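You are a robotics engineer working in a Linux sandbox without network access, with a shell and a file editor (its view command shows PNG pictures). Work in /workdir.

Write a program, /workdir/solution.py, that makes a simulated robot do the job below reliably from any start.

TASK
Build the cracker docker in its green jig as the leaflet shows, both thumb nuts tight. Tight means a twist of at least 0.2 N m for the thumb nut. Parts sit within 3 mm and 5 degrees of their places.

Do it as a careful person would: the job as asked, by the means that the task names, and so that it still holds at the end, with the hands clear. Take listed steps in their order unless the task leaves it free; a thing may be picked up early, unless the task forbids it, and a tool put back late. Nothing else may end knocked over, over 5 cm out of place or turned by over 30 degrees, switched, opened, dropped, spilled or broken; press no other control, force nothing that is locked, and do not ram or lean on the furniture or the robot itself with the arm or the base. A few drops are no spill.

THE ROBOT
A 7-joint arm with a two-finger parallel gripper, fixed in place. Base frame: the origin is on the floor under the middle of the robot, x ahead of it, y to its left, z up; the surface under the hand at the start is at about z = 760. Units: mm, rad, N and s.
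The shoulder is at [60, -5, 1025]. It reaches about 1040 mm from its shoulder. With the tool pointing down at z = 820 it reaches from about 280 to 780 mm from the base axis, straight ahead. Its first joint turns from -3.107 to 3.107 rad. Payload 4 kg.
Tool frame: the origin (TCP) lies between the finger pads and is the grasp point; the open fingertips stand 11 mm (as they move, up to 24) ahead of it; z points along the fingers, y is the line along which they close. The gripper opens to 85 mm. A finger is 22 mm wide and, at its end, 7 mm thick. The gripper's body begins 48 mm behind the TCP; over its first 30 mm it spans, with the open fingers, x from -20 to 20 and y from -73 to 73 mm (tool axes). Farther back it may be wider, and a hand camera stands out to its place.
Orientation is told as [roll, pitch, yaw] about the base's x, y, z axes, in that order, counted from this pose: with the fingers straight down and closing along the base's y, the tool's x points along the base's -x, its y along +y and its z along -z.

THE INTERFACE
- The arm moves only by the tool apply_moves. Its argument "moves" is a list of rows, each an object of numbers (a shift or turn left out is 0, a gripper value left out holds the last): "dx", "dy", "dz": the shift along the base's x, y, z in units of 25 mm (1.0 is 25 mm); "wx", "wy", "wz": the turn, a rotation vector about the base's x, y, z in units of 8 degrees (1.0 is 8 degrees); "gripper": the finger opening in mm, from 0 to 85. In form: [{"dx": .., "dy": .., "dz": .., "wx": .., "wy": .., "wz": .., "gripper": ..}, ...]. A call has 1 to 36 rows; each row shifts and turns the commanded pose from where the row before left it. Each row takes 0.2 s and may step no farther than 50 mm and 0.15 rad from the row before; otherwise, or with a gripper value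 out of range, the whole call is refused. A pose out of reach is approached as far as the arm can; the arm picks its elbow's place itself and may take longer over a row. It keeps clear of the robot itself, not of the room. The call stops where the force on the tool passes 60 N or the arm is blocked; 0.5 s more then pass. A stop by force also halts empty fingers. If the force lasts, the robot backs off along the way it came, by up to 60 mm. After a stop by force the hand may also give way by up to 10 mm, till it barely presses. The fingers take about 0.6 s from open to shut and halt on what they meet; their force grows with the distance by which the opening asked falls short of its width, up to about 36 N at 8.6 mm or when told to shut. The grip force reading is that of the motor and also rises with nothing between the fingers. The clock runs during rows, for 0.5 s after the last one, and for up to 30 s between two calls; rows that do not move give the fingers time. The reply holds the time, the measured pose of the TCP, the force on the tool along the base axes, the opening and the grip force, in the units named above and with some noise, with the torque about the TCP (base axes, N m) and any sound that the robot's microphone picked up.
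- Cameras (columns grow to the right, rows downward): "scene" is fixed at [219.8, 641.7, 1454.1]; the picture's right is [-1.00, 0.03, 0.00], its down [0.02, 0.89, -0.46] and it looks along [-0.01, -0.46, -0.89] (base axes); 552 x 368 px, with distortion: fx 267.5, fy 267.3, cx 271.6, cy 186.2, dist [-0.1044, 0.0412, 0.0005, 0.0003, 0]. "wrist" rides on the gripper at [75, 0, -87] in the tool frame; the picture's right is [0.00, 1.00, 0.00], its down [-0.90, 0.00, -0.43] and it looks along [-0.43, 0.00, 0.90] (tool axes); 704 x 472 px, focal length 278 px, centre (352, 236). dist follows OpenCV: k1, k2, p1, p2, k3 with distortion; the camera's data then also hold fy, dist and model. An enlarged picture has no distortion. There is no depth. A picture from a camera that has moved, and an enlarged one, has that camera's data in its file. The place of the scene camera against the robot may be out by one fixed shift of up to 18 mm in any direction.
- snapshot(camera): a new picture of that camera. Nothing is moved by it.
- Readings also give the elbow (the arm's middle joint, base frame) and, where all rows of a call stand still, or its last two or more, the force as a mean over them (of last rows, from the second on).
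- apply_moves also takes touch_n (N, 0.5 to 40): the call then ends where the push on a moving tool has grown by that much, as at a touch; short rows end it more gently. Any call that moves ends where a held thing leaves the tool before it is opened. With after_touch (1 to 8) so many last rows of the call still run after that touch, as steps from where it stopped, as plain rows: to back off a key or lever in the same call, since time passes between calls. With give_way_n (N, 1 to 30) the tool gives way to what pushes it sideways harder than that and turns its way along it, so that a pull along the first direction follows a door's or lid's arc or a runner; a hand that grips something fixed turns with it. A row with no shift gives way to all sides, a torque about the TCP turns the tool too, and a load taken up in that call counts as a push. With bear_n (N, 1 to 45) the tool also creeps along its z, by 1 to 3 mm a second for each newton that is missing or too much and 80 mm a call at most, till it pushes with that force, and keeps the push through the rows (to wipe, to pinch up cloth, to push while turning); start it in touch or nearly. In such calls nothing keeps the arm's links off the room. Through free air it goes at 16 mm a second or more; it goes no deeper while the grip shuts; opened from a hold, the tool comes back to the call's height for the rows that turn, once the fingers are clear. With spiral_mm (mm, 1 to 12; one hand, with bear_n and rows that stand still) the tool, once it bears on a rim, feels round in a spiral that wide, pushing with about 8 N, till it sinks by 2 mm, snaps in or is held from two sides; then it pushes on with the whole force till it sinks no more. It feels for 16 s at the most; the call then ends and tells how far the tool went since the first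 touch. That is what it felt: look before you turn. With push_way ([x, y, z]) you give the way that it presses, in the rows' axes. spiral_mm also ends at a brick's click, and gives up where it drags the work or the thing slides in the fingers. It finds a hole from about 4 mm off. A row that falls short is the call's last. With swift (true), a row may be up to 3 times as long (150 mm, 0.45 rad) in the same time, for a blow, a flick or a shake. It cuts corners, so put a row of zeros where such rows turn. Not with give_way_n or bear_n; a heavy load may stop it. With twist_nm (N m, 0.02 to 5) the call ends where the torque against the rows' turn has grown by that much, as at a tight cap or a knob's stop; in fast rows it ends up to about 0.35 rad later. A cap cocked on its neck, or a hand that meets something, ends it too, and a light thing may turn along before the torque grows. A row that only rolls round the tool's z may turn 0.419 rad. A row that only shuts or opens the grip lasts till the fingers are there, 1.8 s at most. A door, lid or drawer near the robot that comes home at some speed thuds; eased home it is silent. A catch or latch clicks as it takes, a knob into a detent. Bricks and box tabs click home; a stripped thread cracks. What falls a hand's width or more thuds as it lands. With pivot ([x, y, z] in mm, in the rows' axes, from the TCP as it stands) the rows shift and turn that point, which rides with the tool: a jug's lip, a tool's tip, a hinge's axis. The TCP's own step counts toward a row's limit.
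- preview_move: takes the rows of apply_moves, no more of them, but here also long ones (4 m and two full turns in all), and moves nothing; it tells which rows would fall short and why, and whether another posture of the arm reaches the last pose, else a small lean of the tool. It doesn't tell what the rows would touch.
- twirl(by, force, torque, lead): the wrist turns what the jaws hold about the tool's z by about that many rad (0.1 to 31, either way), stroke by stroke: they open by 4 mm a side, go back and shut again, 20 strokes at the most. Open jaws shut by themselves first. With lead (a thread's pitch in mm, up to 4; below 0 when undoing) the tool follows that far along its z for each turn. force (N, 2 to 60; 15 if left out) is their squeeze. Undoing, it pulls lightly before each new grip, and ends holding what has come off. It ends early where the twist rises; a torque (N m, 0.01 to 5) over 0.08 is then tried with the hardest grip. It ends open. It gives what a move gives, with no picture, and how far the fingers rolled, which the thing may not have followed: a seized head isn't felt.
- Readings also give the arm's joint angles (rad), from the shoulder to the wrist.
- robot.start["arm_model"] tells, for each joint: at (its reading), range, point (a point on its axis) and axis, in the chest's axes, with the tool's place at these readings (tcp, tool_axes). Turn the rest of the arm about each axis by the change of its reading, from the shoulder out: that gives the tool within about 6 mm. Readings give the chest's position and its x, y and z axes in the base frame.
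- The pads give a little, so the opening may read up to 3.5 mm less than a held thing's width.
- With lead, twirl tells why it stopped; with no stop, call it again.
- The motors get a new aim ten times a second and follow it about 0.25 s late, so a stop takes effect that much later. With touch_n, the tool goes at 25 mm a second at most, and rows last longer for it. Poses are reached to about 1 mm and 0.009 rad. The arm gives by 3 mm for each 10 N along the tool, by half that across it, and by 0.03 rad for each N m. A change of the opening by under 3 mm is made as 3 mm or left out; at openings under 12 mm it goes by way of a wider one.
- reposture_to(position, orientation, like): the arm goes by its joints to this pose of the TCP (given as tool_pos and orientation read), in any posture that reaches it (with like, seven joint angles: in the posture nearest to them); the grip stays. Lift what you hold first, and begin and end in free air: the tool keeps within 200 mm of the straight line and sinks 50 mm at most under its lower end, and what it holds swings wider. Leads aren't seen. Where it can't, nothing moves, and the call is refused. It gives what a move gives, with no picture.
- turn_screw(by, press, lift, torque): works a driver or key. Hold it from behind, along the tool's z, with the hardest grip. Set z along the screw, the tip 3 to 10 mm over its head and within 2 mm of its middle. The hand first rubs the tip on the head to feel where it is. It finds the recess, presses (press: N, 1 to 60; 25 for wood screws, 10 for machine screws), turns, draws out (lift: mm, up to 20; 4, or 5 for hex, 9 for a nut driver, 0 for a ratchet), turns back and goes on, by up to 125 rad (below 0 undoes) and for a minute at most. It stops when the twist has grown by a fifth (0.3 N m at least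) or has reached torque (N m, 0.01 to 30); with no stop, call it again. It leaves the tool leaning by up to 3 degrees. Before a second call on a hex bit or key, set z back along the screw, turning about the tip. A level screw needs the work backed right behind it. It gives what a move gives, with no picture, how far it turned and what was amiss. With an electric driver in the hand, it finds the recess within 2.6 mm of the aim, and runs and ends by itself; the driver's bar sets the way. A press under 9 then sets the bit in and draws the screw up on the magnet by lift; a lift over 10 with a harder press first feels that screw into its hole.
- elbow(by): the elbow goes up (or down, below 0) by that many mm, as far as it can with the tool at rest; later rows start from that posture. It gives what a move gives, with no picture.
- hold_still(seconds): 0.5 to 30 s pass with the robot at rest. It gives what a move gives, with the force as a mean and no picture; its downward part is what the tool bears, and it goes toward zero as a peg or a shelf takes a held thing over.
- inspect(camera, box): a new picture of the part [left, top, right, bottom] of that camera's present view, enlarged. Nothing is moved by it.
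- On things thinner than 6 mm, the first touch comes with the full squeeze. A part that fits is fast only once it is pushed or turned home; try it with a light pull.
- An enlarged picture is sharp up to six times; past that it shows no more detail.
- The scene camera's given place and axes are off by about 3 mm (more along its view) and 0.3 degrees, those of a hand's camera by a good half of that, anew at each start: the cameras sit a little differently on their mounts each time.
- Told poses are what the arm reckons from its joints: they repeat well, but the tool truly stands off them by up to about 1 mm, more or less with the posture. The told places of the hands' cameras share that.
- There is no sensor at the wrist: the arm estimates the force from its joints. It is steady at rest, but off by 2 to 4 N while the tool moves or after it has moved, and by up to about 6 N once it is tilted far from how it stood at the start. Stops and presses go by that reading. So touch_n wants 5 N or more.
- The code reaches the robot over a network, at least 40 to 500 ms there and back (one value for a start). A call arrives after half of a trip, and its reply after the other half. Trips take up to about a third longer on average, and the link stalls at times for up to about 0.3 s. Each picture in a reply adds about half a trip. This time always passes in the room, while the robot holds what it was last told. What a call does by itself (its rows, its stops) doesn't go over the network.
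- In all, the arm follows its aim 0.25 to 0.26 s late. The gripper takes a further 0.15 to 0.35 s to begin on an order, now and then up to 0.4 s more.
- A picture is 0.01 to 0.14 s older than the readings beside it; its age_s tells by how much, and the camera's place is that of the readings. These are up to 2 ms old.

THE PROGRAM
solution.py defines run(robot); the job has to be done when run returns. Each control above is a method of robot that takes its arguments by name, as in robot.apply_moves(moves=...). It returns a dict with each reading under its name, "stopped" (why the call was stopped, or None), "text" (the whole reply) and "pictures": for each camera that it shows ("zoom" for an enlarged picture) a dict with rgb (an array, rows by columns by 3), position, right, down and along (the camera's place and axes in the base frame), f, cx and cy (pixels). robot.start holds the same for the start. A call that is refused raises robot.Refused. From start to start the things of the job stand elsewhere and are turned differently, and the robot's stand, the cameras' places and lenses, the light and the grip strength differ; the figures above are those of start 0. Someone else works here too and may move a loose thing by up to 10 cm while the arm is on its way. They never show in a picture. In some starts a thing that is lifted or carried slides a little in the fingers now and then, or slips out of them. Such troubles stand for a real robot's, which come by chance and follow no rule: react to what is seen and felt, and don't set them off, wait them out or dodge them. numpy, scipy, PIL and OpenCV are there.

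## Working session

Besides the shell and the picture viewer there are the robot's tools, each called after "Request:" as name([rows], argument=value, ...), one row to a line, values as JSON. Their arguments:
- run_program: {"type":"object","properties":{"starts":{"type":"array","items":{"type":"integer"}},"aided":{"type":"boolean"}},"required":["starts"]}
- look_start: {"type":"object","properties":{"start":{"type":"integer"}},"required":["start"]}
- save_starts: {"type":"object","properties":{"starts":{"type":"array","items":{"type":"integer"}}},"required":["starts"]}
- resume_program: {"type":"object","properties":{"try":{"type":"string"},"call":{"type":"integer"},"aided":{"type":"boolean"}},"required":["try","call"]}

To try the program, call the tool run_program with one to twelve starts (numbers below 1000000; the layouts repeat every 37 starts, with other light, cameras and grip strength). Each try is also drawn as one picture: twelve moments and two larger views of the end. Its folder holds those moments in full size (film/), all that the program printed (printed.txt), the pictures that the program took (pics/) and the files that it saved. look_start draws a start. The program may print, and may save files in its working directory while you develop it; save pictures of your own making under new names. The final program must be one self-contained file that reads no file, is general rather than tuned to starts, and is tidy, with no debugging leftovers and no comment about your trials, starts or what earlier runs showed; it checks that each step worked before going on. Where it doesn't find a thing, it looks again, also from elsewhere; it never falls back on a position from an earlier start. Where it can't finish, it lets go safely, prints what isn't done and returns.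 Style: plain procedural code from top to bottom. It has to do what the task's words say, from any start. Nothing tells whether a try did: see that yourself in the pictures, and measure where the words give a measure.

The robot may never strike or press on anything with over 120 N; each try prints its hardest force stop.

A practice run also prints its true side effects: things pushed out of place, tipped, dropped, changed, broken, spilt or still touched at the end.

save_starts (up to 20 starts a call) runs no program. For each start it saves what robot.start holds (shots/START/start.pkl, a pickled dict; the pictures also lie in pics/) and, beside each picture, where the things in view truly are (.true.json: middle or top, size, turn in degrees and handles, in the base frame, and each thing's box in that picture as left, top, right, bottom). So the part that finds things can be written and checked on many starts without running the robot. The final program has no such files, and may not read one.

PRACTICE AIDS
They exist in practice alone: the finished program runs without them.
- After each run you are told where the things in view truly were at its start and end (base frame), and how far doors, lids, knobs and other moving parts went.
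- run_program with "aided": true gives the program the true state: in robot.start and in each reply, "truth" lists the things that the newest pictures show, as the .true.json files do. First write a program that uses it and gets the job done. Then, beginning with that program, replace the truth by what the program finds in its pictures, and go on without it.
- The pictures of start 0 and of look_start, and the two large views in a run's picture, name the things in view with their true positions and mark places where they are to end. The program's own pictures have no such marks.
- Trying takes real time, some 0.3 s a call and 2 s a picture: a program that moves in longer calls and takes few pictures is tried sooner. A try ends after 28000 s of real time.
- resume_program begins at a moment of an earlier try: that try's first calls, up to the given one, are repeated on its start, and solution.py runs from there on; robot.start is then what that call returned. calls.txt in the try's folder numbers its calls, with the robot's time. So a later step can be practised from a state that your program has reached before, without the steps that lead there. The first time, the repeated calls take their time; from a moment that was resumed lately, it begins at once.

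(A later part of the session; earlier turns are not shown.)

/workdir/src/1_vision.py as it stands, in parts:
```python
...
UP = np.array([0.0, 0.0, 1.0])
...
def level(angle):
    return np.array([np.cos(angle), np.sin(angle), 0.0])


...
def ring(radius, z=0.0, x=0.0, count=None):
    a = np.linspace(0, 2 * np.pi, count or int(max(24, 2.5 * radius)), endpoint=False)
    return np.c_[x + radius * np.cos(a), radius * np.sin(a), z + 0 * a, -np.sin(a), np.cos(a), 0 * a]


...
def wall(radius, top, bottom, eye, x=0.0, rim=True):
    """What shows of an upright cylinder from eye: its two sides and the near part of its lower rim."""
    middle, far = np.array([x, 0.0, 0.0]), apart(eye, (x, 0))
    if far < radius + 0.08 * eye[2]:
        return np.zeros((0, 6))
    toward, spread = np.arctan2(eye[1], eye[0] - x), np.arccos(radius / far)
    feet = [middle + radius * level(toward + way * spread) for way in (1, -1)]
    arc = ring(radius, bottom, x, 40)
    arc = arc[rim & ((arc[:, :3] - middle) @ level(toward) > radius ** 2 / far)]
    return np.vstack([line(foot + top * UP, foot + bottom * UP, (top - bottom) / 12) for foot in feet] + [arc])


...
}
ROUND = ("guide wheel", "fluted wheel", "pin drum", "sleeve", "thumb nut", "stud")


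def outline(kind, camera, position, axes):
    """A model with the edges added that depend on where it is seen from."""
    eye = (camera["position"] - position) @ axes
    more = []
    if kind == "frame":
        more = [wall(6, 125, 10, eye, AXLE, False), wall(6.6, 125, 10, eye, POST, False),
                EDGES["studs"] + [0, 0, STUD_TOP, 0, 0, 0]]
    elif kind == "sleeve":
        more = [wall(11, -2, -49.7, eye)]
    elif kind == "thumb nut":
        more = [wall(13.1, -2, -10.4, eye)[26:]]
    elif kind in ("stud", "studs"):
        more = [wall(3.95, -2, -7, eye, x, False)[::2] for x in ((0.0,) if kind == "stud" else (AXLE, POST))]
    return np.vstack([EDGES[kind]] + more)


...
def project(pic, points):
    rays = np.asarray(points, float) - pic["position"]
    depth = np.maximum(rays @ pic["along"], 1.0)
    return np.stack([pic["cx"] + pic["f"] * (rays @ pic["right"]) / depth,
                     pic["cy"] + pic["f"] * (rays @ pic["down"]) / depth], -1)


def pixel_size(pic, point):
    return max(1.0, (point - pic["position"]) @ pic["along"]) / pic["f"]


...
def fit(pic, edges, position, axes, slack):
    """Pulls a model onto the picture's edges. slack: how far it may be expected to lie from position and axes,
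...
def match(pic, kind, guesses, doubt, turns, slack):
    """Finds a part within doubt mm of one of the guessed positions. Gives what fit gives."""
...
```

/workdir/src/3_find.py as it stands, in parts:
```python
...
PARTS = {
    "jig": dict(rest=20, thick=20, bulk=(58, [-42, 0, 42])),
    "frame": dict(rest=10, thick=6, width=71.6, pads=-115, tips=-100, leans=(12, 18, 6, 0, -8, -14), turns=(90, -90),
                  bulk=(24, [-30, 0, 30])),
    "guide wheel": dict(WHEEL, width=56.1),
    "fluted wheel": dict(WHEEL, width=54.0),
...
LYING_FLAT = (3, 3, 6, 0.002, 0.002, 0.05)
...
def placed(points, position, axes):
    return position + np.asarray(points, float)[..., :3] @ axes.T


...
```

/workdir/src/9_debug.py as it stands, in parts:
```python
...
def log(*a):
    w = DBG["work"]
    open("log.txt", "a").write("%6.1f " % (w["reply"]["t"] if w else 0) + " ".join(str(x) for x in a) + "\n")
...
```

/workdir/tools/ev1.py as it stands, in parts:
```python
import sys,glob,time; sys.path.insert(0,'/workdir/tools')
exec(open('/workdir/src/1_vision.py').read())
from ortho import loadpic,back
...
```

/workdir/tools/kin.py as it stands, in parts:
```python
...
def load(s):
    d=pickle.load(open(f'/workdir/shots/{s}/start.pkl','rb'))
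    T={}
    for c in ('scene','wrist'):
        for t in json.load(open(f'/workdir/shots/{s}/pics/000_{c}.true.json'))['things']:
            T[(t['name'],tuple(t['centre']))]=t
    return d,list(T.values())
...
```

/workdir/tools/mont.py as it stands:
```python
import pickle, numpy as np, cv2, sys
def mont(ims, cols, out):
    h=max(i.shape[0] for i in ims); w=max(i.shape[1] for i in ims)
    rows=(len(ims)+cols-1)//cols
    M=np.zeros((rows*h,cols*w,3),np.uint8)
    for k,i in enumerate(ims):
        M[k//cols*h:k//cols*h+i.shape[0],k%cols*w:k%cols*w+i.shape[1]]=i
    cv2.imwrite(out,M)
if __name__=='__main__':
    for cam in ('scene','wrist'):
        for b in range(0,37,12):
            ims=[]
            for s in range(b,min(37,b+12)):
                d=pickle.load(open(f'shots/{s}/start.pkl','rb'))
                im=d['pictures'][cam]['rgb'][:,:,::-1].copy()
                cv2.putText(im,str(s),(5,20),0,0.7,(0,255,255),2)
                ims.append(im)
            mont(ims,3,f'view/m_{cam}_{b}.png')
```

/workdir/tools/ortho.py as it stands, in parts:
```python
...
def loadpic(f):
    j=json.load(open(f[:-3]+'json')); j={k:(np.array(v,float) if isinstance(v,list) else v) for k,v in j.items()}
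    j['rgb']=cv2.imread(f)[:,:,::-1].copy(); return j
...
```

```bash
cd /workdir && cat tools/mz.py && cat > tools/dr.py <<'EOF'
import pickle, glob, numpy as np
def shots():
    out=[]
    for f in sorted(glob.glob('/workdir/runs/019_start*/drops.pkl')):
        for s in pickle.load(open(f,'rb')):
            s['run']=f.split('/')[-2][4:]; out.append(s)
    return out
if __name__=='__main__':
    for i,s in enumerate(shots()):
        t=s['truth']
        print(i,s['run'],s['kind'],s['view'],np.round(t['centre'],0),t['size'],'yaw',t.get('yaw', t.get('turn')),'tilt',t['tilt'],t['foot_top_z'])
    print(t)
EOF
python tools/dr.py | grep -v "tilt 0" | grep -v hover; nproc; free -g
```

```text
import sys,glob,cv2,numpy as np,os
sys.path.insert(0,'tools')
from mont import mont
# usage: mz.py out cols scale files...
out,cols,sc=sys.argv[1],int(sys.argv[2]),float(sys.argv[3])
ims=[]
for f in sys.argv[4:]:
    im=cv2.resize(cv2.imread(f),None,fx=sc,fy=sc,interpolation=cv2.INTER_AREA)
    cv2.putText(im,os.path.basename(f)[:-4],(5,18),0,0.55,(0,255,255),2); ims.append(im)
mont(ims,cols,out)
3 start0 sleeve wide [531. 211. 774.] [22.0, 21.0, 50.0] yaw -22.0 tilt 90 [760.0, 789.0]
4 start0 sleeve far [531. 211. 774.] [22.0, 21.0, 50.0] yaw -22.0 tilt 90 [760.0, 789.0]
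10 start0 guide wheel wide [ 70. 625. 776.] [56.0, 53.0, 10.0] yaw -51.0 tilt 20 [760.0, 793.0]
11 start0 guide wheel far [ 70. 625. 776.] [56.0, 53.0, 10.0] yaw -51.0 tilt 20 [760.0, 793.0]
20 start1 sleeve wide [527.  74. 774.] [22.0, 21.0, 50.0] yaw 26.0 tilt 90 [761.0, 788.0]
21 start1 sleeve far [527.  74. 774.] [22.0, 21.0, 50.0] yaw 26.0 tilt 90 [761.0, 788.0]
24 start1 sleeve wide [485. 200. 774.] [22.0, 21.0, 50.0] yaw -4.0 tilt 90 [761.0, 788.0]
25 start1 sleeve far [485. 200. 774.] [22.0, 21.0, 50.0] yaw -4.0 tilt 90 [761.0, 788.0]
30 start1 guide wheel wide [ 23. 592. 778.] [56.0, 53.0, 10.0] yaw 95.0 tilt 157 [762.0, 793.0]
31 start1 guide wheel far [ 23. 592. 778.] [56.0, 53.0, 10.0] yaw 95.0 tilt 157 [762.0, 793.0]
35 start1 fluted wheel wide [131. 587. 769.] [54.0, 51.0, 10.0] yaw 24.0 tilt 180 [764.0, 774.0]
36 start1 fluted wheel far [131. 587. 769.] [54.0, 51.0, 10.0] yaw 24.0 tilt 180 [764.0, 774.0]
42 start1 frame wide [665. 297. 819.] [100.0, 46.0, 151.0] yaw -38.0 tilt 58 [756.0, 882.0]
43 start1 frame far [665. 297. 819.] [100.0, 46.0, 151.0] yaw -38.0 tilt 58 [756.0, 882.0]
47 start11 thumb nut wide [666.  41. 777.] [27.0, 26.0, 15.0] yaw -112.0 tilt 90 [760.0, 794.0]
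48 start11 thumb nut far [666.  41. 777.] [27.0, 26.0, 15.0] yaw -112.0 tilt 90 [760.0, 794.0]
52 start11 thumb nut wide [666.  41. 777.] [27.0, 26.0, 15.0] yaw -112.0 tilt 90 [760.0, 794.0]
53 start11 thumb nut far [666.  41. 777.] [27.0, 26.0, 15.0] yaw -112.0 tilt 90 [760.0, 794.0]
61 start11 guide wheel wide [369. 512. 779.] [56.0, 53.0, 10.0] yaw -30.0 tilt 28 [757.0, 801.0]
62 start11 guide wheel far [369. 512. 779.] [56.0, 53.0, 10.0] yaw -30.0 tilt 28 [757.0, 801.0]
66 start11 fluted wheel wide [280. 637. 771.] [54.0, 51.0, 10.0] yaw -40.0 tilt 10 [760.0, 782.0]
67 start11 fluted wheel far [280. 637. 771.] [54.0, 51.0, 10.0] yaw -40.0 tilt 10 [760.0, 782.0]
73 start11 frame wide [633. 140. 777.] [100.0, 46.0, 151.0] yaw -36.0 tilt 94 [744.0, 810.0]
74 start11 frame far [633. 140. 777.] [100.0, 46.0, 151.0] yaw -36.0 tilt 94 [744.0, 810.0]
80 start18 sleeve wide [463. 221. 774.] [22.0, 21.0, 50.0] yaw 155.0 tilt 90 [761.0, 788.0]
81 start18 sleeve far [463. 221. 774.] [22.0, 21.0, 50.0] yaw 155.0 tilt 90 [761.0, 788.0]
84 start18 sleeve wide [534. 128. 774.] [22.0, 21.0, 50.0] yaw -95.0 tilt 90 [760.0, 789.0]
85 start18 sleeve far [534. 128. 774.] [22.0, 21.0, 50.0] yaw -95.0 tilt 90 [760.0, 789.0]
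91 start18 guide wheel wide [ 35. 608. 776.] [56.0, 53.0, 10.0] yaw -42.0 tilt 18 [759.0, 793.0]
92 start18 guide wheel far [ 35. 608. 776.] [56.0, 53.0, 10.0] yaw -42.0 tilt 18 [759.0, 793.0]
96 start18 fluted wheel wide [151. 642. 775.] [54.0, 51.0, 10.0] yaw -49.0 tilt 19 [758.0, 792.0]
97 start18 fluted wheel far [151. 642. 775.] [54.0, 51.0, 10.0] yaw -49.0 tilt 19 [758.0, 792.0]
103 start18 frame wide [518. 181. 790.] [100.0, 46.0, 151.0] yaw -47.0 tilt 84 [755.0, 825.0]
104 start18 frame far [518. 181. 790.] [100.0, 46.0, 151.0] yaw -47.0 tilt 84 [755.0, 825.0]
109 start4 thumb nut wide [551.  33. 775.] [27.0, 26.0, 15.0] yaw -45.0 tilt 44 [757.0, 793.0]
110 start4 thumb nut far [551.  33. 775.] [27.0, 26.0, 15.0] yaw -45.0 tilt 44 [757.0, 793.0]
114 start4 sleeve wide [558. 119. 774.] [22.0, 21.0, 50.0] yaw -49.0 tilt 90 [764.0, 785.0]
115 start4 sleeve far [558. 119. 774.] [22.0, 21.0, 50.0] yaw -49.0 tilt 90 [764.0, 785.0]
119 start4 sleeve wide [466. 107. 781.] [22.0, 21.0, 50.0] yaw -50.0 tilt 75 [760.0, 801.0]
120 start4 sleeve far [466. 107. 781.] [22.0, 21.0, 50.0] yaw -50.0 tilt 75 [760.0, 801.0]
126 start4 fluted wheel wide [172. 609. 775.] [54.0, 51.0, 10.0] yaw -54.0 tilt 21 [762.0, 789.0]
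127 start4 fluted wheel far [172. 609. 775.] [54.0, 51.0, 10.0] yaw -54.0 tilt 21 [762.0, 789.0]
133 start4 frame wide [556. 141. 781.] [100.0, 46.0, 151.0] yaw -33.0 tilt 95 [744.0, 819.0]
134 start4 frame far [556. 141. 781.] [100.0, 46.0, 151.0] yaw -33.0 tilt 95 [744.0, 819.0]
140 start6 sleeve wide [525. 190. 774.] [22.0, 21.0, 50.0] yaw -110.0 tilt 90 [761.0, 788.0]
141 start6 sleeve far [525. 190. 774.] [22.0, 21.0, 50.0] yaw -110.0 tilt 90 [761.0, 788.0]
147 start6 guide wheel wide [ 29. 662. 778.] [56.0, 53.0, 10.0] yaw -34.0 tilt 24 [759.0, 797.0]
148 start6 guide wheel far [ 29. 662. 778.] [56.0, 53.0, 10.0] yaw -34.0 tilt 24 [759.0, 797.0]
152 start6 fluted wheel wide [145. 673. 771.] [54.0, 51.0, 10.0] yaw -103.0 tilt 11 [759.0, 783.0]
153 start6 fluted wheel far [145. 673. 771.] [54.0, 51.0, 10.0] yaw -103.0 tilt 11 [759.0, 783.0]
{'name': 'docker frame', 'centre': [613.0, 284.0, 839.0], 'size': [100.0, 46.0, 151.0], 'yaw': -48.0, 'tilt': 0, 'foot_top_z': [764.0, 915.0]}
2
               total        used        free      shared  buff/cache   available
Mem:               3           0           3           0           0           3
Swap:              0           0           0
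```

```bash
cd /workdir && cat > tools/dm.py <<'EOF'
import sys,cv2,numpy as np
sys.path.insert(0,'tools')
from dr import shots
from mont import mont
S=shots()
out,cols,sc=sys.argv[1],int(sys.argv[2]),float(sys.argv[3])
ims=[]
for i in map(int,sys.argv[4:]):
    s=S[i]; im=cv2.resize(np.ascontiguousarray(s['pic']['rgb'][:,:,::-1]),None,fx=sc,fy=sc,interpolation=cv2.INTER_AREA)
    cv2.putText(im,"%d %s %s"%(i,s['kind'],s['truth']['tilt']),(5,18),0,0.5,(0,255,255),1); ims.append(im)
mont(ims,cols,out)
EOF
python tools/dm.py /tmp/a.png 4 0.55 4 21 25 81 85 115 120 141 48 110 11 31 36 62 67 92 97 127 148 153 43 74 104 134
```

```text
(no output)
```

View /tmp/a.png

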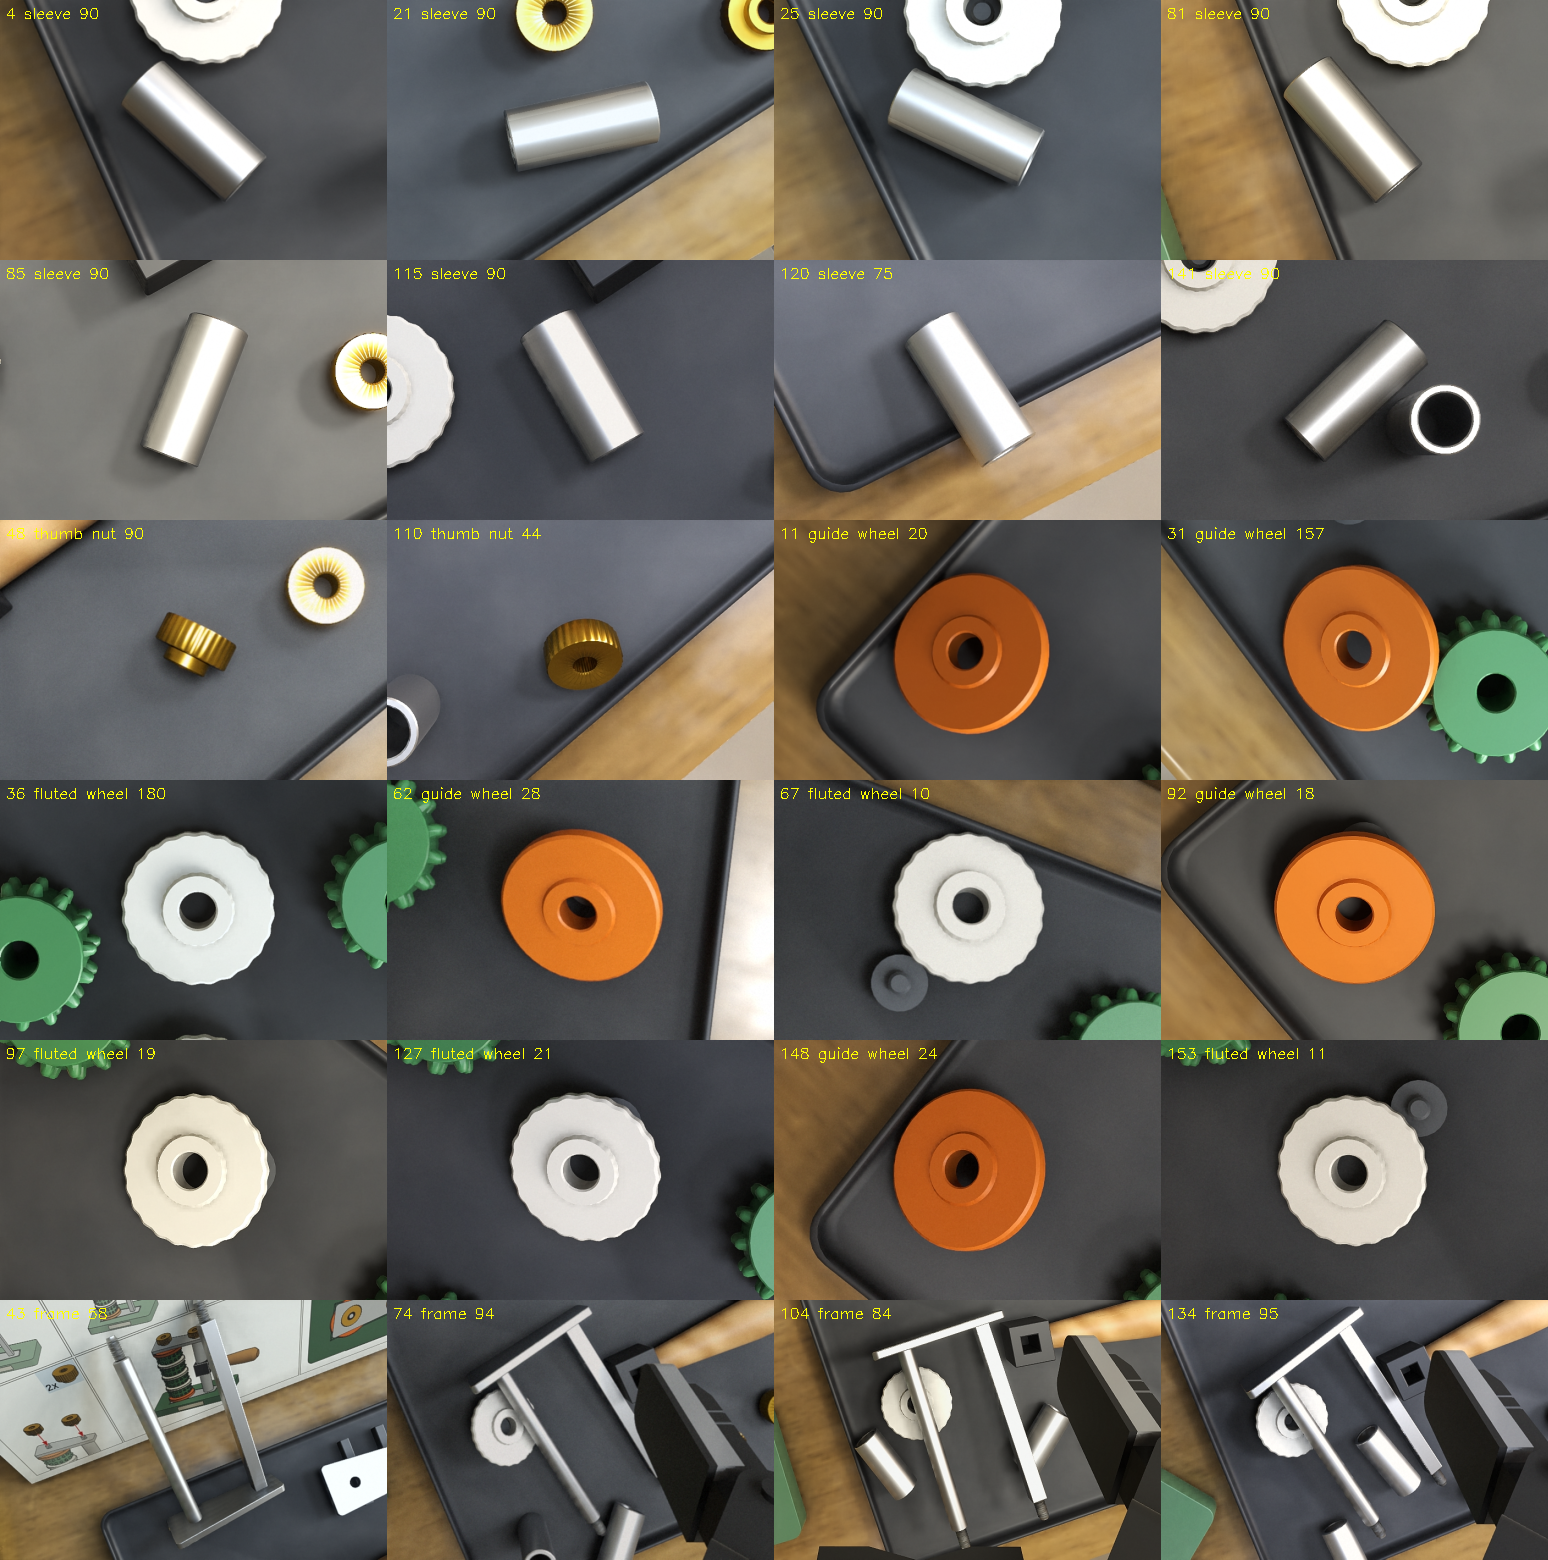

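```bash
cd /workdir && ls runs/017_start28/pics | tail -30 | tr '\n' ' '; ls runs/017_start28/film; cat tools/ortho.py | head -30; python tools/mz.py /tmp/a.png 4 0.5 runs/017_start28/m17[0-9].jpg runs/017_start28/m18[0-1].jpg
```

```text
504_wrist.json 504_wrist.png 505_zoom.json 505_zoom.png 509_zoom.json 509_zoom.png 513_zoom.json 513_zoom.png 521_wrist.json 521_wrist.png 523_wrist.json 523_wrist.png 524_zoom.json 524_zoom.png 528_zoom.json 528_zoom.png 531_zoom.json 531_zoom.png 537_zoom.json 537_zoom.png 538_zoom.json 538_zoom.png 542_zoom.json 542_zoom.png 545_zoom.json 545_zoom.png 546_zoom.json 546_zoom.png 550_zoom.json 550_zoom.png 00_0s.png
01_35s.png
02_62s.png
03_99s.png
04_146s.png
05_217s.png
06_272s.png
07_399s.png
08_553s.png
09_722s.png
10_803s.png
11_932s.png
import json,cv2,numpy as np,sys
sys.path.insert(0,'/workdir/tools')
from mont import mont
def loadpic(f):
    j=json.load(open(f[:-3]+'json')); j={k:(np.array(v,float) if isinstance(v,list) else v) for k,v in j.items()}
    j['rgb']=cv2.imread(f)[:,:,::-1].copy(); return j
def proj(pic,P):
    d=np.asarray(P,float)-pic['position']; z=d@pic['along']
    return np.stack([pic['cx']+pic['f']*(d@pic['right'])/z,pic['cy']+pic['f']*(d@pic['down'])/z],-1)
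def back(pic,uv,z):
    uv=np.asarray(uv,float)
    d=pic['along']+((uv[...,:1]-pic['cx'])*pic['right']+(uv[...,1:]-pic['cy'])*pic['down'])/pic['f']
    return pic['position']+d*((z-pic['position'][2])/d[...,2:])
def ortho(pic,C,yaw,hw,hh,res,grid=0):
    a=np.arange(-hw,hw,1/res); b=np.arange(hh,-hh,-1/res); A,B=np.meshgrid(a,b)
    u=np.array([np.cos(yaw),np.sin(yaw),0]); v=np.array([-u[1],u[0],0])
    uv=proj(pic,np.array(C)+A[...,None]*u+B[...,None]*v).astype(np.float32)
    im=cv2.remap(pic['rgb'],uv[...,0]-.5,uv[...,1]-.5,cv2.INTER_LINEAR)[:,:,::-1].copy()
    if grid:
        o=im.copy()
        for x in range(-int(hw//grid)*grid,int(hw)+1,grid):
            X=int((x+hw)*res); cv2.line(o,(X,0),(X,im.shape[0]),(0,0,255) if x%(2*grid)==0 else (255,128,0),1)
            if x%(2*grid)==0: cv2.putText(im,str(x),(X+2,im.shape[0]-4),0,.4,(0,255,255),1);cv2.putText(o,str(x),(X+2,im.shape[0]-4),0,.4,(0,255,255),1)
        for y in range(-int(hh//grid)*grid,int(hh)+1,grid):
            Y=int((hh-y)*res); cv2.line(o,(0,Y),(im.shape[1],Y),(0,0,255) if y%(2*grid)==0 else (255,128,0),1)
        im=cv2.addWeighted(im,.65,o,.35,0)
    return im
def edges(pic,C,d,r0,r1,thr=6):
    s=np.arange(r0,r1,.02); P=np.array(C)+s[:,None]*np.array(d)
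    uv=proj(pic,P).astype(np.float32)-.5
```

View /tmp/a.png

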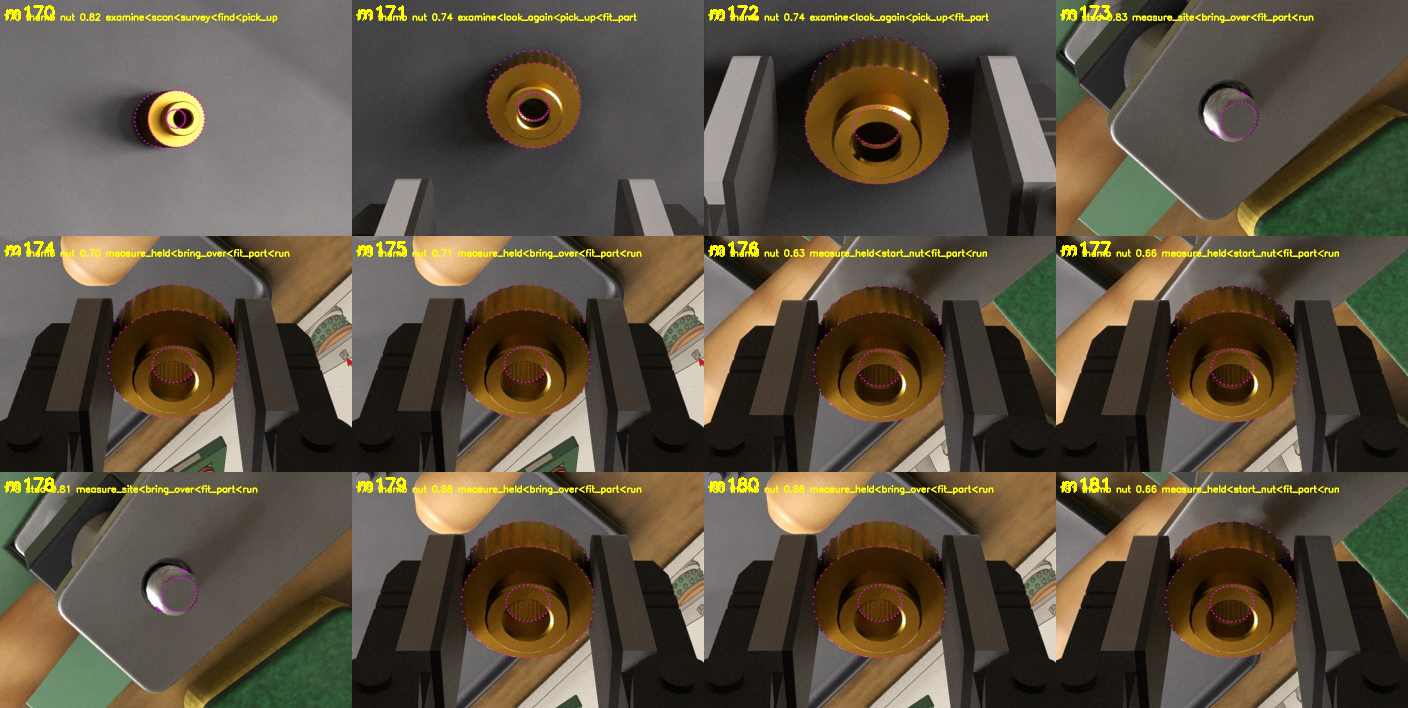

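```bash
cd /workdir && python - <<'EOF'
import cv2
a=cv2.imread('runs/017_start28/film/04_146s.png'); print(a.shape)
EOF
python tools/mz.py /tmp/a.png 2 0.8 runs/017_start28/film/0[3568]*.png
```

```text
(400, 640, 3)
```

View /tmp/a.png

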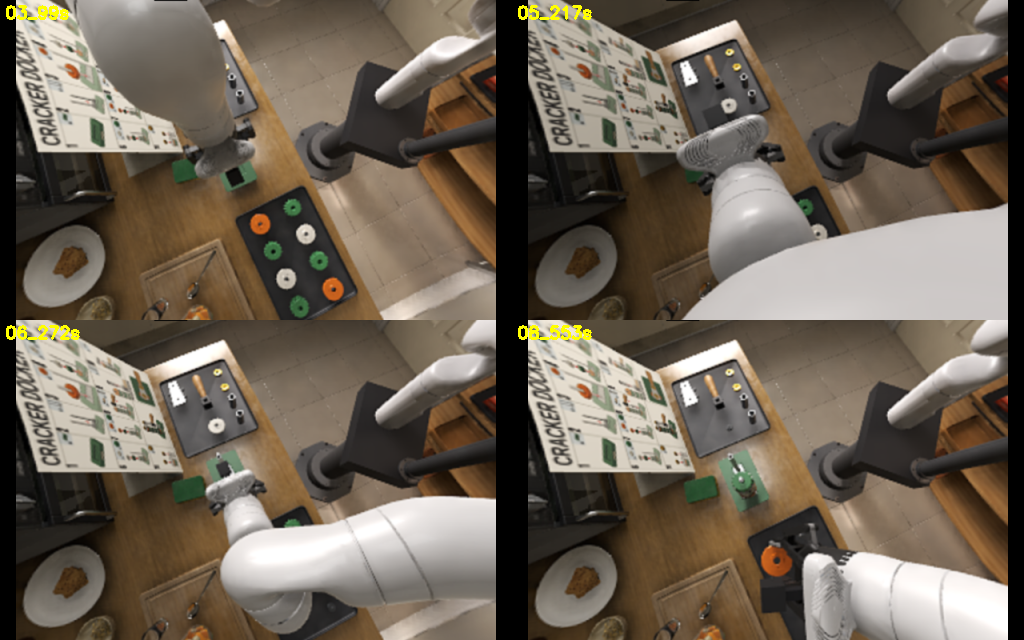

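```bash
cd /workdir && ls shots | tr '\n' ' '; python - <<'EOF'
import json,glob,numpy as np
for s in (0,28):
    fs=glob.glob(f'shots/{s}/pics/*scene*.true.json')+glob.glob(f'shots/{s}/*scene*.true.json')
    for f in fs[:1]:
        j=json.load(open(f)); j=j if isinstance(j,list) else j.get('things',j)
        for t in j:
            if not any(k in t['name'] for k in ('wheel','drum','sleeve')): print({k:v for k,v in t.items() if k not in('box',)})
    print()
EOF
```

```text
0 1 10 1001 11 12 13 14 15 16 17 18 19 2 20 21 22 23 24 25 26 27 28 29 3 30 31 32 33 34 35 36 37 4 5 500005 6 7 77777 8 9 {'name': 'docker jig', 'centre': [467.0, 382.0, 770.0], 'size': [170.0, 100.0, 20.0], 'yaw': -45.0, 'tilt': 0, 'foot_top_z': [760.0, 780.0]}
{'name': 'docker frame', 'centre': [653.0, 269.0, 839.0], 'size': [100.0, 46.0, 151.0], 'yaw': -45.0, 'tilt': 0, 'foot_top_z': [764.0, 915.0]}
{'name': 'docker handle', 'centre': [682.0, 120.0, 779.0], 'size': [134.0, 30.0, 30.0], 'yaw': -45.0, 'tilt': 0, 'foot_top_z': [764.0, 794.0]}
{'name': 'cheek plate', 'centre': [766.0, 156.0, 776.0], 'size': [100.0, 46.0, 6.0], 'yaw': -45.0, 'tilt': 0, 'foot_top_z': [773.0, 779.0]}
{'name': 'thumb nut', 'centre': [613.0, 76.0, 771.0], 'size': [27.0, 26.0, 15.0], 'yaw': -45.0, 'tilt': 0, 'foot_top_z': [764.0, 779.0]}

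{'name': 'docker jig', 'centre': [502.0, 417.0, 770.0], 'size': [170.0, 100.0, 20.0], 'yaw': -45.0, 'tilt': 0, 'foot_top_z': [760.0, 780.0]}
{'name': 'docker frame', 'centre': [688.0, 311.0, 839.0], 'size': [100.0, 46.0, 151.0], 'yaw': -46.0, 'tilt': 0, 'foot_top_z': [764.0, 915.0]}
{'name': 'docker handle', 'centre': [715.0, 161.0, 779.0], 'size': [134.0, 30.0, 30.0], 'yaw': -46.0, 'tilt': 0, 'foot_top_z': [764.0, 794.0]}
{'name': 'cheek plate', 'centre': [799.0, 196.0, 776.0], 'size': [100.0, 46.0, 6.0], 'yaw': -46.0, 'tilt': 0, 'foot_top_z': [773.0, 779.0]}
{'name': 'thumb nut', 'centre': [645.0, 118.0, 771.0], 'size': [27.0, 26.0, 15.0], 'yaw': -46.0, 'tilt': 0, 'foot_top_z': [764.0, 779.0]}
```

```bash
cd /workdir && cp -r src src_v1 && python - <<'EOF'
import re
p='src/1_vision.py'; s=open(p).read()
s=s.replace("if far < radius + 0.08 * eye[2]:","if far < radius + 0.08 * abs(eye[2]):")
s=s.replace('''ROUND = ("guide wheel", "fluted wheel", "pin drum", "sleeve", "thumb nut", "stud")

''','''ROUND = ("guide wheel", "fluted wheel", "pin drum", "sleeve", "thumb nut", "stud")
# Parts that may lie on their side: the radius, top and bottom of each barrel, and the bore's rims.
BARRELS = {"sleeve": ([(11, -0.2, -49.8)], [ring(8.45, -0.2), ring(8.45, -49.8)]),
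           "thumb nut": ([(13.1, 0, -10.7), (7.9, -10.7, -14.9)], [ring(4.3, -0.4), ring(4.8, -15)])}


def from_any_side(kind, eye):
    barrels, bores = BARRELS[kind]
    edges = np.vstack(bores + [ring(radius, z) for radius, *ends in barrels for z in ends]
                      + [wall(*barrel, eye, rim=False) for barrel in barrels])
    sight = edges[:, None, :3] + (eye - edges[:, None, :3]) / np.linalg.norm(eye) * np.arange(1, 40)[:, None]
    out, z = np.hypot(sight[..., 0], sight[..., 1]), sight[..., 2]
    hidden = [(out < radius - 0.3) & (z < top) & (z > bottom) for radius, top, bottom in barrels]
    return edges[~np.any(hidden, axis=(0, 2))]

''')
s=s.replace('''    more = []
    if kind == "frame":''','''    more = []
    if kind in BARRELS and axes[2, 2] < 0.85:
        return from_any_side(kind, eye)
    if kind == "frame":''')
open(p,'w').write(s)
EOF
cat > tools/tf.py <<'EOF'
import sys,time,cv2,numpy as np
sys.path.insert(0,'tools')
from dr import shots
from mont import mont
exec(open('src/1_vision.py').read()); exec(open('src/2_arm.py').read()); exec(open('src/3_find.py').read())
np.set_printoptions(precision=1,suppress=True,linewidth=200)
def tipped(way, tilt): return Rotation.from_rotvec(tilt*level(way+np.pi/2)).as_matrix()
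def fallen_poses(kind):
    tilts={"sleeve":[(90,10)],"thumb nut":[(44,30),(90,15),(180,360)]}.get(kind,[(18,45)])
    return [np.eye(3)]+[tipped(np.radians(w),np.radians(t)) for t,gap in tilts for w in range(0,180 if kind=="sleeve" else 360,gap)]
ANY=(3,3,8,0.25,0.25,0.002)
def exam(pic,kind,c,doubt):
    h=PARTS[kind]['thick']/2
    res=[]
    for A in fallen_poses(kind):
        r=match(pic,kind,[c+h*A[:,2]],doubt,[A],ANY)
        res.append(r)
    res.sort(key=lambda r:-r[0])
    res=[fit(pic,outline(kind,pic,p,A),p,A,ANY) for _,p,A in res[:6]]
    res.sort(key=lambda r:-r[0])
    return res
def draw(pic,kind,p,A,txt):
    im=np.ascontiguousarray(pic['rgb'][:,:,::-1])
    for u,v in project(pic,placed(outline(kind,pic,p,A),p,A))-.5: cv2.circle(im,(int(u*8),int(v*8)),12,(255,0,255),-1,cv2.LINE_AA,3)
    cv2.putText(im,txt,(5,30),0,.9,(0,255,255),2); return cv2.resize(im,None,fx=.5,fy=.5,interpolation=cv2.INTER_AREA)
if __name__=='__main__':
    S=shots(); rng=np.random.default_rng(0); ims=[]
    for i,s in enumerate(S):
        if s['view'] not in sys.argv[1].split(',') or s['kind'] not in ROUND: continue
        t=s['truth']; k=s['kind']; c=np.array(t['centre'],float); g=np.r_[c[:2]+rng.uniform(-4,4,2),775]
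        t0=time.time(); res=exam(s['pic'],k,g,8); sh,p,A=res[0]
        cen=p-PARTS[k]['thick']/2*A[:,2]; tilt=np.degrees(np.arccos(A[2,2]))
        other=[r for r in res if abs(r[2][:,2]@A[:,2])<.97]
        print(i,k,s['view'],'%.2f'%sh,'tilt %.0f/%d'%(tilt,t['tilt']),'way %.0f'%np.degrees(np.arctan2(A[1,2],A[0,2])),cen-c,'2nd %.2f'%(other[0][0] if other else 0),'%.1fs'%(time.time()-t0))
        ims.append(draw(s['pic'],k,p,A,'%d %.2f'%(i,sh)))
    mont(ims[:24],4,'/tmp/a.png')
EOF
python tools/tf.py far,hover
```

```text
4 sleeve far 0.82 tilt 89/90 way 68 [-0.6 -0.4  0.1] 2nd 0.41 1.3s
5 sleeve hover 0.74 tilt 89/90 way 68 [-0.3 -0.4  0.4] 2nd 0.32 1.3s
6 sleeve hover 0.80 tilt 91/90 way 68 [-0.3 -0.6 -0.6] 2nd 0.44 1.3s
7 sleeve hover 0.83 tilt 88/90 way 70 [-0.1 -1.1  0.6] 2nd 0.44 1.3s
11 guide wheel far 0.85 tilt 21/20 way 148 [ 0.6 -1.1 -1.7] 2nd 0.73 0.4s
12 guide wheel hover 0.88 tilt 20/20 way 145 [ 0.6 -1.8 -0.7] 2nd 0.54 0.4s
13 guide wheel hover 0.83 tilt 20/20 way 149 [ 0.8 -0.6 -1. ] 2nd 0.57 0.4s
14 guide wheel hover 0.82 tilt 21/20 way 152 [ 1.8 -0.5 -0.6] 2nd 0.41 0.4s
21 sleeve far 0.78 tilt 91/90 way 116 [ 1.3 -0.1 -0.9] 2nd 0.44 1.3s
22 sleeve hover 0.87 tilt 90/90 way 116 [1.1 0.3 1. ] 2nd 0.44 1.3s
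23 sleeve hover 0.68 tilt 91/90 way 112 [-0.3 -1.3 -0.3] 2nd 0.41 1.3s
25 sleeve far 0.85 tilt 90/90 way 86 [0.5 0.2 1. ] 2nd 0.40 1.3s
26 sleeve hover 0.74 tilt 89/90 way 85 [0.5 0.6 0.4] 2nd 0.45 1.3s
27 sleeve hover 0.89 tilt 89/90 way 86 [0.2 0.5 0.4] 2nd 0.39 1.3s
31 guide wheel far 0.87 tilt 24/157 way -178 [ 1.4  0.4 -2.1] 2nd 0.62 0.4s
32 guide wheel hover 0.84 tilt 23/157 way -179 [ 1.1  0.1 -1.1] 2nd 0.51 0.4s
33 guide wheel hover 0.83 tilt 23/157 way -175 [ 1.   0.7 -0.3] 2nd 0.57 0.4s
34 guide wheel hover 0.91 tilt 24/157 way -174 [ 1.3  0.5 -0.3] 2nd 0.40 0.4s
36 fluted wheel far 0.81 tilt 0/180 way 176 [1.8 0.9 1.6] 2nd 0.00 0.3s
37 fluted wheel hover 0.76 tilt 1/180 way -128 [1.2 0.9 1.5] 2nd 0.00 0.3s
38 fluted wheel hover 0.83 tilt 2/180 way 155 [1.3 0.3 0.5] 2nd 0.00 0.3s
39 fluted wheel hover 0.70 tilt 1/180 way 14 [ 0.  -0.9  1.8] 2nd 0.42 0.3s
48 thumb nut far 0.76 tilt 88/90 way -22 [ 1.   0.3 -0.7] 2nd 0.55 0.9s
49 thumb nut hover 0.77 tilt 90/90 way -22 [-0.6  1.  -1.9] 2nd 0.55 0.9s
50 thumb nut hover 0.73 tilt 87/90 way -23 [ 0.7  0.8 -4. ] 2nd 0.55 0.9s
51 thumb nut hover 0.73 tilt 92/90 way -22 [-0.7  0.9  0.4] 2nd 0.58 0.9s
53 thumb nut far 0.69 tilt 90/90 way -22 [ 0.5  0.6 -1.1] 2nd 0.52 0.9s
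54 thumb nut hover 0.75 tilt 90/90 way -22 [-0.5  1.2 -1.9] 2nd 0.59 0.9s
55 thumb nut hover 0.74 tilt 87/90 way -24 [ 0.9  0.6 -4.9] 2nd 0.55 0.9s
56 thumb nut hover 0.70 tilt 92/90 way -20 [ 0.3  0.1 -0.9] 2nd 0.50 0.9s
62 guide wheel far 0.67 tilt 23/28 way -157 [ 1.2  0.9 -1.4] 2nd 0.60 0.4s
63 guide wheel hover 0.57 tilt 21/28 way -166 [-0.7  0.5 -0. ] 2nd 0.44 0.4s
64 guide wheel hover 0.86 tilt 28/28 way -155 [-0.4  1.  -1.2] 2nd 0.63 0.4s
65 guide wheel hover 0.90 tilt 28/28 way -154 [ 0.7 -0.1  0.1] 2nd 0.55 0.4s
67 fluted wheel far 0.79 tilt 12/10 way 40 [0.2 0.3 2.2] 2nd 0.00 0.3s
68 fluted wheel hover 0.78 tilt 9/10 way 35 [-0.8  0.6 -0.1] 2nd 0.00 0.3s
69 fluted wheel hover 0.78 tilt 12/10 way 36 [-0.8  0.1  1.3] 2nd 0.00 0.3s
70 fluted wheel hover 0.73 tilt 10/10 way 29 [-1.1 -0.4  1.5] 2nd 0.44 0.3s
81 sleeve far 0.75 tilt 88/90 way 68 [-2.7  1.7 -0. ] 2nd 0.49 1.3s
82 sleeve hover 0.58 tilt 90/90 way 61 [-2.6  1.6  1.5] 2nd 0.42 1.3s
83 sleeve hover 0.86 tilt 89/90 way 65 [-0.1 -0.5 -0.1] 2nd 0.45 1.3s
85 sleeve far 0.66 tilt 90/90 way -3 [-0.2  1.1 -0.2] 2nd 0.37 1.2s
86 sleeve hover 0.87 tilt 88/90 way 174 [-1.  -0.6 -1.5] 2nd 0.26 1.3s
87 sleeve hover 0.79 tilt 90/90 way 175 [ 0.1 -0.  -1.2] 2nd 0.55 1.3s
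88 sleeve hover 0.64 tilt 91/90 way 172 [-0.  -1.8  0.4] 2nd 0.44 1.3s
92 guide wheel far 0.90 tilt 18/18 way -98 [ 0.1 -0.4 -2.7] 2nd 0.59 0.4s
93 guide wheel hover 0.72 tilt 17/18 way -99 [-0.5 -0.8 -1.4] 2nd 0.36 0.4s
94 guide wheel hover 0.91 tilt 17/18 way -97 [-0.1 -0.2 -1.1] 2nd 0.62 0.4s
95 guide wheel hover 0.88 tilt 19/18 way -100 [ 0.5 -0.2 -0.8] 2nd 0.42 0.4s
97 fluted wheel far 0.77 tilt 21/19 way 165 [ 0.6 -0.4  2.1] 2nd 0.00 0.3s
98 fluted wheel hover 0.77 tilt 21/19 way 167 [ 0.1 -0.1  1. ] 2nd 0.48 0.3s
99 fluted wheel hover 0.78 tilt 21/19 way 166 [ 0.2 -0.8  2.2] 2nd 0.61 0.3s
100 fluted wheel hover 0.76 tilt 20/19 way 164 [ 0.  -1.1  0.4] 2nd 0.50 0.3s
110 thumb nut far 0.86 tilt 44/44 way -163 [ 0.2 -0.4 -0.5] 2nd 0.62 0.9s
111 thumb nut hover 0.74 tilt 44/44 way -163 [-0.3 -0.6 -1.8] 2nd 0.58 0.8s
112 thumb nut hover 0.79 tilt 44/44 way -163 [ 0.4 -0.3  0.8] 2nd 0.65 0.8s
113 thumb nut hover 0.81 tilt 45/44 way -166 [ 1.8 -2.2 -3.3] 2nd 0.62 0.8s
115 sleeve far 0.79 tilt 90/90 way 41 [ 1.4 -0.2 -2.7] 2nd 0.40 1.2s
116 sleeve hover 0.86 tilt 90/90 way 41 [ 0.7 -0.7 -0.8] 2nd 0.39 1.3s
117 sleeve hover 0.87 tilt 90/90 way 41 [ 1.3  0.2 -1.1] 2nd 0.40 1.3s
118 sleeve hover 0.85 tilt 90/90 way 41 [ 0.9 -0.5 -0.3] 2nd 0.38 1.3s
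120 sleeve far 0.69 tilt 93/75 way 50 [ 1.3  0.6 -2.8] 2nd 0.40 1.2s
121 sleeve hover 0.68 tilt 101/75 way 53 [ 0.2  0.3 -0.1] 2nd 0.40 1.2s
122 sleeve hover 0.84 tilt 103/75 way 52 [-0.1 -0.5 -0.2] 2nd 0.42 1.2s
127 fluted wheel far 0.77 tilt 22/21 way -146 [1.6 0.5 2.4] 2nd 0.63 0.3s
128 fluted wheel hover 0.71 tilt 21/21 way -145 [1.5 0.6 0.8] 2nd 0.44 0.3s
129 fluted wheel hover 0.80 tilt 23/21 way -147 [1.3 0.4 2.4] 2nd 0.00 0.3s
130 fluted wheel hover 0.78 tilt 20/21 way -145 [0.5 0.  0.4] 2nd 0.47 0.3s
141 sleeve far 0.73 tilt 88/90 way 160 [-0.2  0.5 -1.6] 2nd 0.45 1.3s
142 sleeve hover 0.85 tilt 90/90 way 160 [-0.6 -0.2  0.6] 2nd 0.46 1.3s
143 sleeve hover 0.72 tilt 89/90 way 160 [-1.  -1.2 -0.5] 2nd 0.44 1.3s
144 sleeve hover 0.82 tilt 90/90 way 160 [-0.6 -0.2 -0.2] 2nd 0.57 1.3s
148 guide wheel far 0.83 tilt 25/24 way 165 [-0.4 -0.1 -2.5] 2nd 0.65 0.4s
149 guide wheel hover 0.88 tilt 25/24 way 162 [-0.5 -1.2 -1.6] 2nd 0.59 0.4s
150 guide wheel hover 0.72 tilt 20/24 way 171 [ 0.4 -0.1 -1.2] 2nd 0.60 0.4s
151 guide wheel hover 0.83 tilt 25/24 way 168 [ 0.5  0.6 -0.8] 2nd 0.47 0.4s
153 fluted wheel far 0.82 tilt 13/11 way -161 [-0.7 -0.   2.3] 2nd 0.00 0.3s
154 fluted wheel hover 0.78 tilt 12/11 way -156 [-0.8 -0.   1.3] 2nd 0.54 0.3s
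155 fluted wheel hover 0.80 tilt 13/11 way -164 [-0.6 -0.7  1.6] 2nd 0.00 0.3s
156 fluted wheel hover 0.79 tilt 10/11 way -160 [-1.4 -0.9  1.1] 2nd 0.45 0.3s
```

```bash
cd /workdir && cat > tools/tn.py <<'EOF'
import sys,glob,re,json
exec(open('tools/tf.py').read().split("if __name__")[0])
from ortho import loadpic
FL=np.diag([1.,-1,-1])
for run in sorted(glob.glob('runs/01[78]_start*')):
    P=[np.array(m.split(),float) for m in re.findall(r'examine\S* thumb nut 0\.[6-9]\d \[([^\]]*)\]',open(run+'/log.txt').read())]
    out=[]
    for f in sorted(glob.glob(run+'/pics/*_zoom.json')):
        j={k:(np.array(v,float) if isinstance(v,list) else v) for k,v in json.load(open(f)).items()}
        if not P: continue
        d=[np.linalg.norm(project(j,p-[0,0,3])-(352,236))*pixel_size(j,p) for p in P]; p=P[int(np.argmin(d))]
        if min(d)>7 or 472*pixel_size(j,p)>110: continue
        pic=loadpic(f[:-4]+'png')
        a=match(pic,'thumb nut',[p],6,[np.eye(3)],LYING_FLAT)
        if a[0]<.55: continue
        q=a[1]-10.7*UP
        b=fit(pic,outline('thumb nut',pic,q,FL),q,FL,LYING_FLAT)
        out.append('%.2f/%.2f@%d'%(a[0],b[0],np.linalg.norm(pic['position']-p)))
    print(run[5:],' '.join(out))
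EOF
python tools/tn.py
```

```text
017_start13 0.89/0.53@391 0.89/0.53@396 0.82/0.44@173 0.80/0.40@127 0.79/0.44@175 0.78/0.45@126
017_start14 0.88/0.51@407 0.89/0.52@394 0.83/0.48@172 0.81/0.42@125 0.81/0.47@172 0.80/0.46@125
017_start16 0.91/0.53@459 0.90/0.52@484 0.81/0.47@172 0.80/0.47@125 0.82/0.51@173 0.80/0.43@125
017_start2 0.91/0.53@481 0.86/0.56@395 0.87/0.53@390 0.82/0.46@171 0.80/0.44@127 0.82/0.45@171 0.80/0.44@126
017_start25 0.87/0.51@409 0.83/0.51@396 0.82/0.45@173 0.81/0.40@125 0.82/0.45@173 0.82/0.43@125
017_start26 0.90/0.53@480 0.85/0.54@397 0.82/0.50@172 0.85/0.52@279 0.81/0.48@172 0.79/0.44@122 0.83/0.45@171 0.80/0.45@123
017_start27 0.91/0.48@543 0.93/0.53@499 0.89/0.53@386 0.81/0.46@172 0.80/0.40@125 0.81/0.49@171 0.80/0.42@125
017_start28 0.92/0.51@476 0.87/0.55@397 0.81/0.50@172 0.81/0.52@124 0.81/0.51@173 0.83/0.48@125 0.91/0.50@474 0.80/0.50@172 0.78/0.52@125 0.81/0.94@458 0.74/0.79@174 0.73/0.80@127
017_start30 0.92/0.51@512 0.85/0.50@410 0.81/0.49@172 0.79/0.44@126 0.83/0.49@173 0.78/0.44@125
017_start32 0.86/0.52@430 0.87/0.52@397 0.83/0.46@174 0.81/0.44@127 0.83/0.47@172 0.79/0.44@128
017_start5 0.91/0.57@488 0.86/0.47@405 0.88/0.54@389 0.93/0.49@533 0.83/0.49@173 0.80/0.47@126 0.84/0.48@173 0.80/0.47@125
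017_start9 0.94/0.52@473 0.88/0.51@394 0.88/0.53@391 0.83/0.44@172 0.81/0.42@125 0.83/0.42@172 0.81/0.44@126
018_start1 0.93/0.52@483 0.93/0.50@521 0.94/0.47@384 0.81/0.41@172 0.79/0.43@126 0.79/0.45@173 0.80/0.41@124
018_start10 0.91/0.52@440 0.91/0.51@475 0.81/0.47@172 0.80/0.48@125 0.82/0.46@172 0.82/0.43@126
018_start11 0.93/0.53@513 0.85/0.53@384 0.93/0.52@472 0.84/0.50@170 0.81/0.45@125 0.85/0.50@173 0.83/0.45@125
018_start12 0.92/0.53@477 0.91/0.54@515 0.83/0.46@173 0.81/0.47@126 0.82/0.50@173 0.79/0.46@125
018_start15 0.90/0.51@541 0.92/0.53@498 0.82/0.48@174 0.79/0.44@127 0.82/0.47@174 0.79/0.46@127
018_start17 0.87/0.47@489 0.85/0.54@389 0.91/0.46@382 0.82/0.47@173 0.78/0.43@126 0.81/0.48@172 0.78/0.44@125
018_start18 0.92/0.48@515 0.89/0.54@475 0.83/0.47@174 0.81/0.38@126 0.84/0.47@174 0.80/0.37@127
018_start3 0.93/0.52@517 0.93/0.52@517 0.93/0.53@559
018_start4 0.92/0.55@500 0.90/0.49@543 0.80/0.44@173 0.80/0.44@126 0.83/0.45@172 0.79/0.38@124
018_start6 0.92/0.55@501 0.91/0.55@461 0.83/0.46@173 0.81/0.44@123 0.84/0.48@172 0.77/0.42@124
018_start7 0.85/0.55@391 0.92/0.49@413 0.83/0.45@173 0.78/0.42@125 0.83/0.44@174 0.80/0.42@125
018_start8 0.93/0.55@499 0.91/0.53@459 0.82/0.41@172 0.80/0.38@125 0.82/0.45@172 0.78/0.41@126 0.90/0.54@323 0.82/0.43@173 0.83/0.42@125
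```

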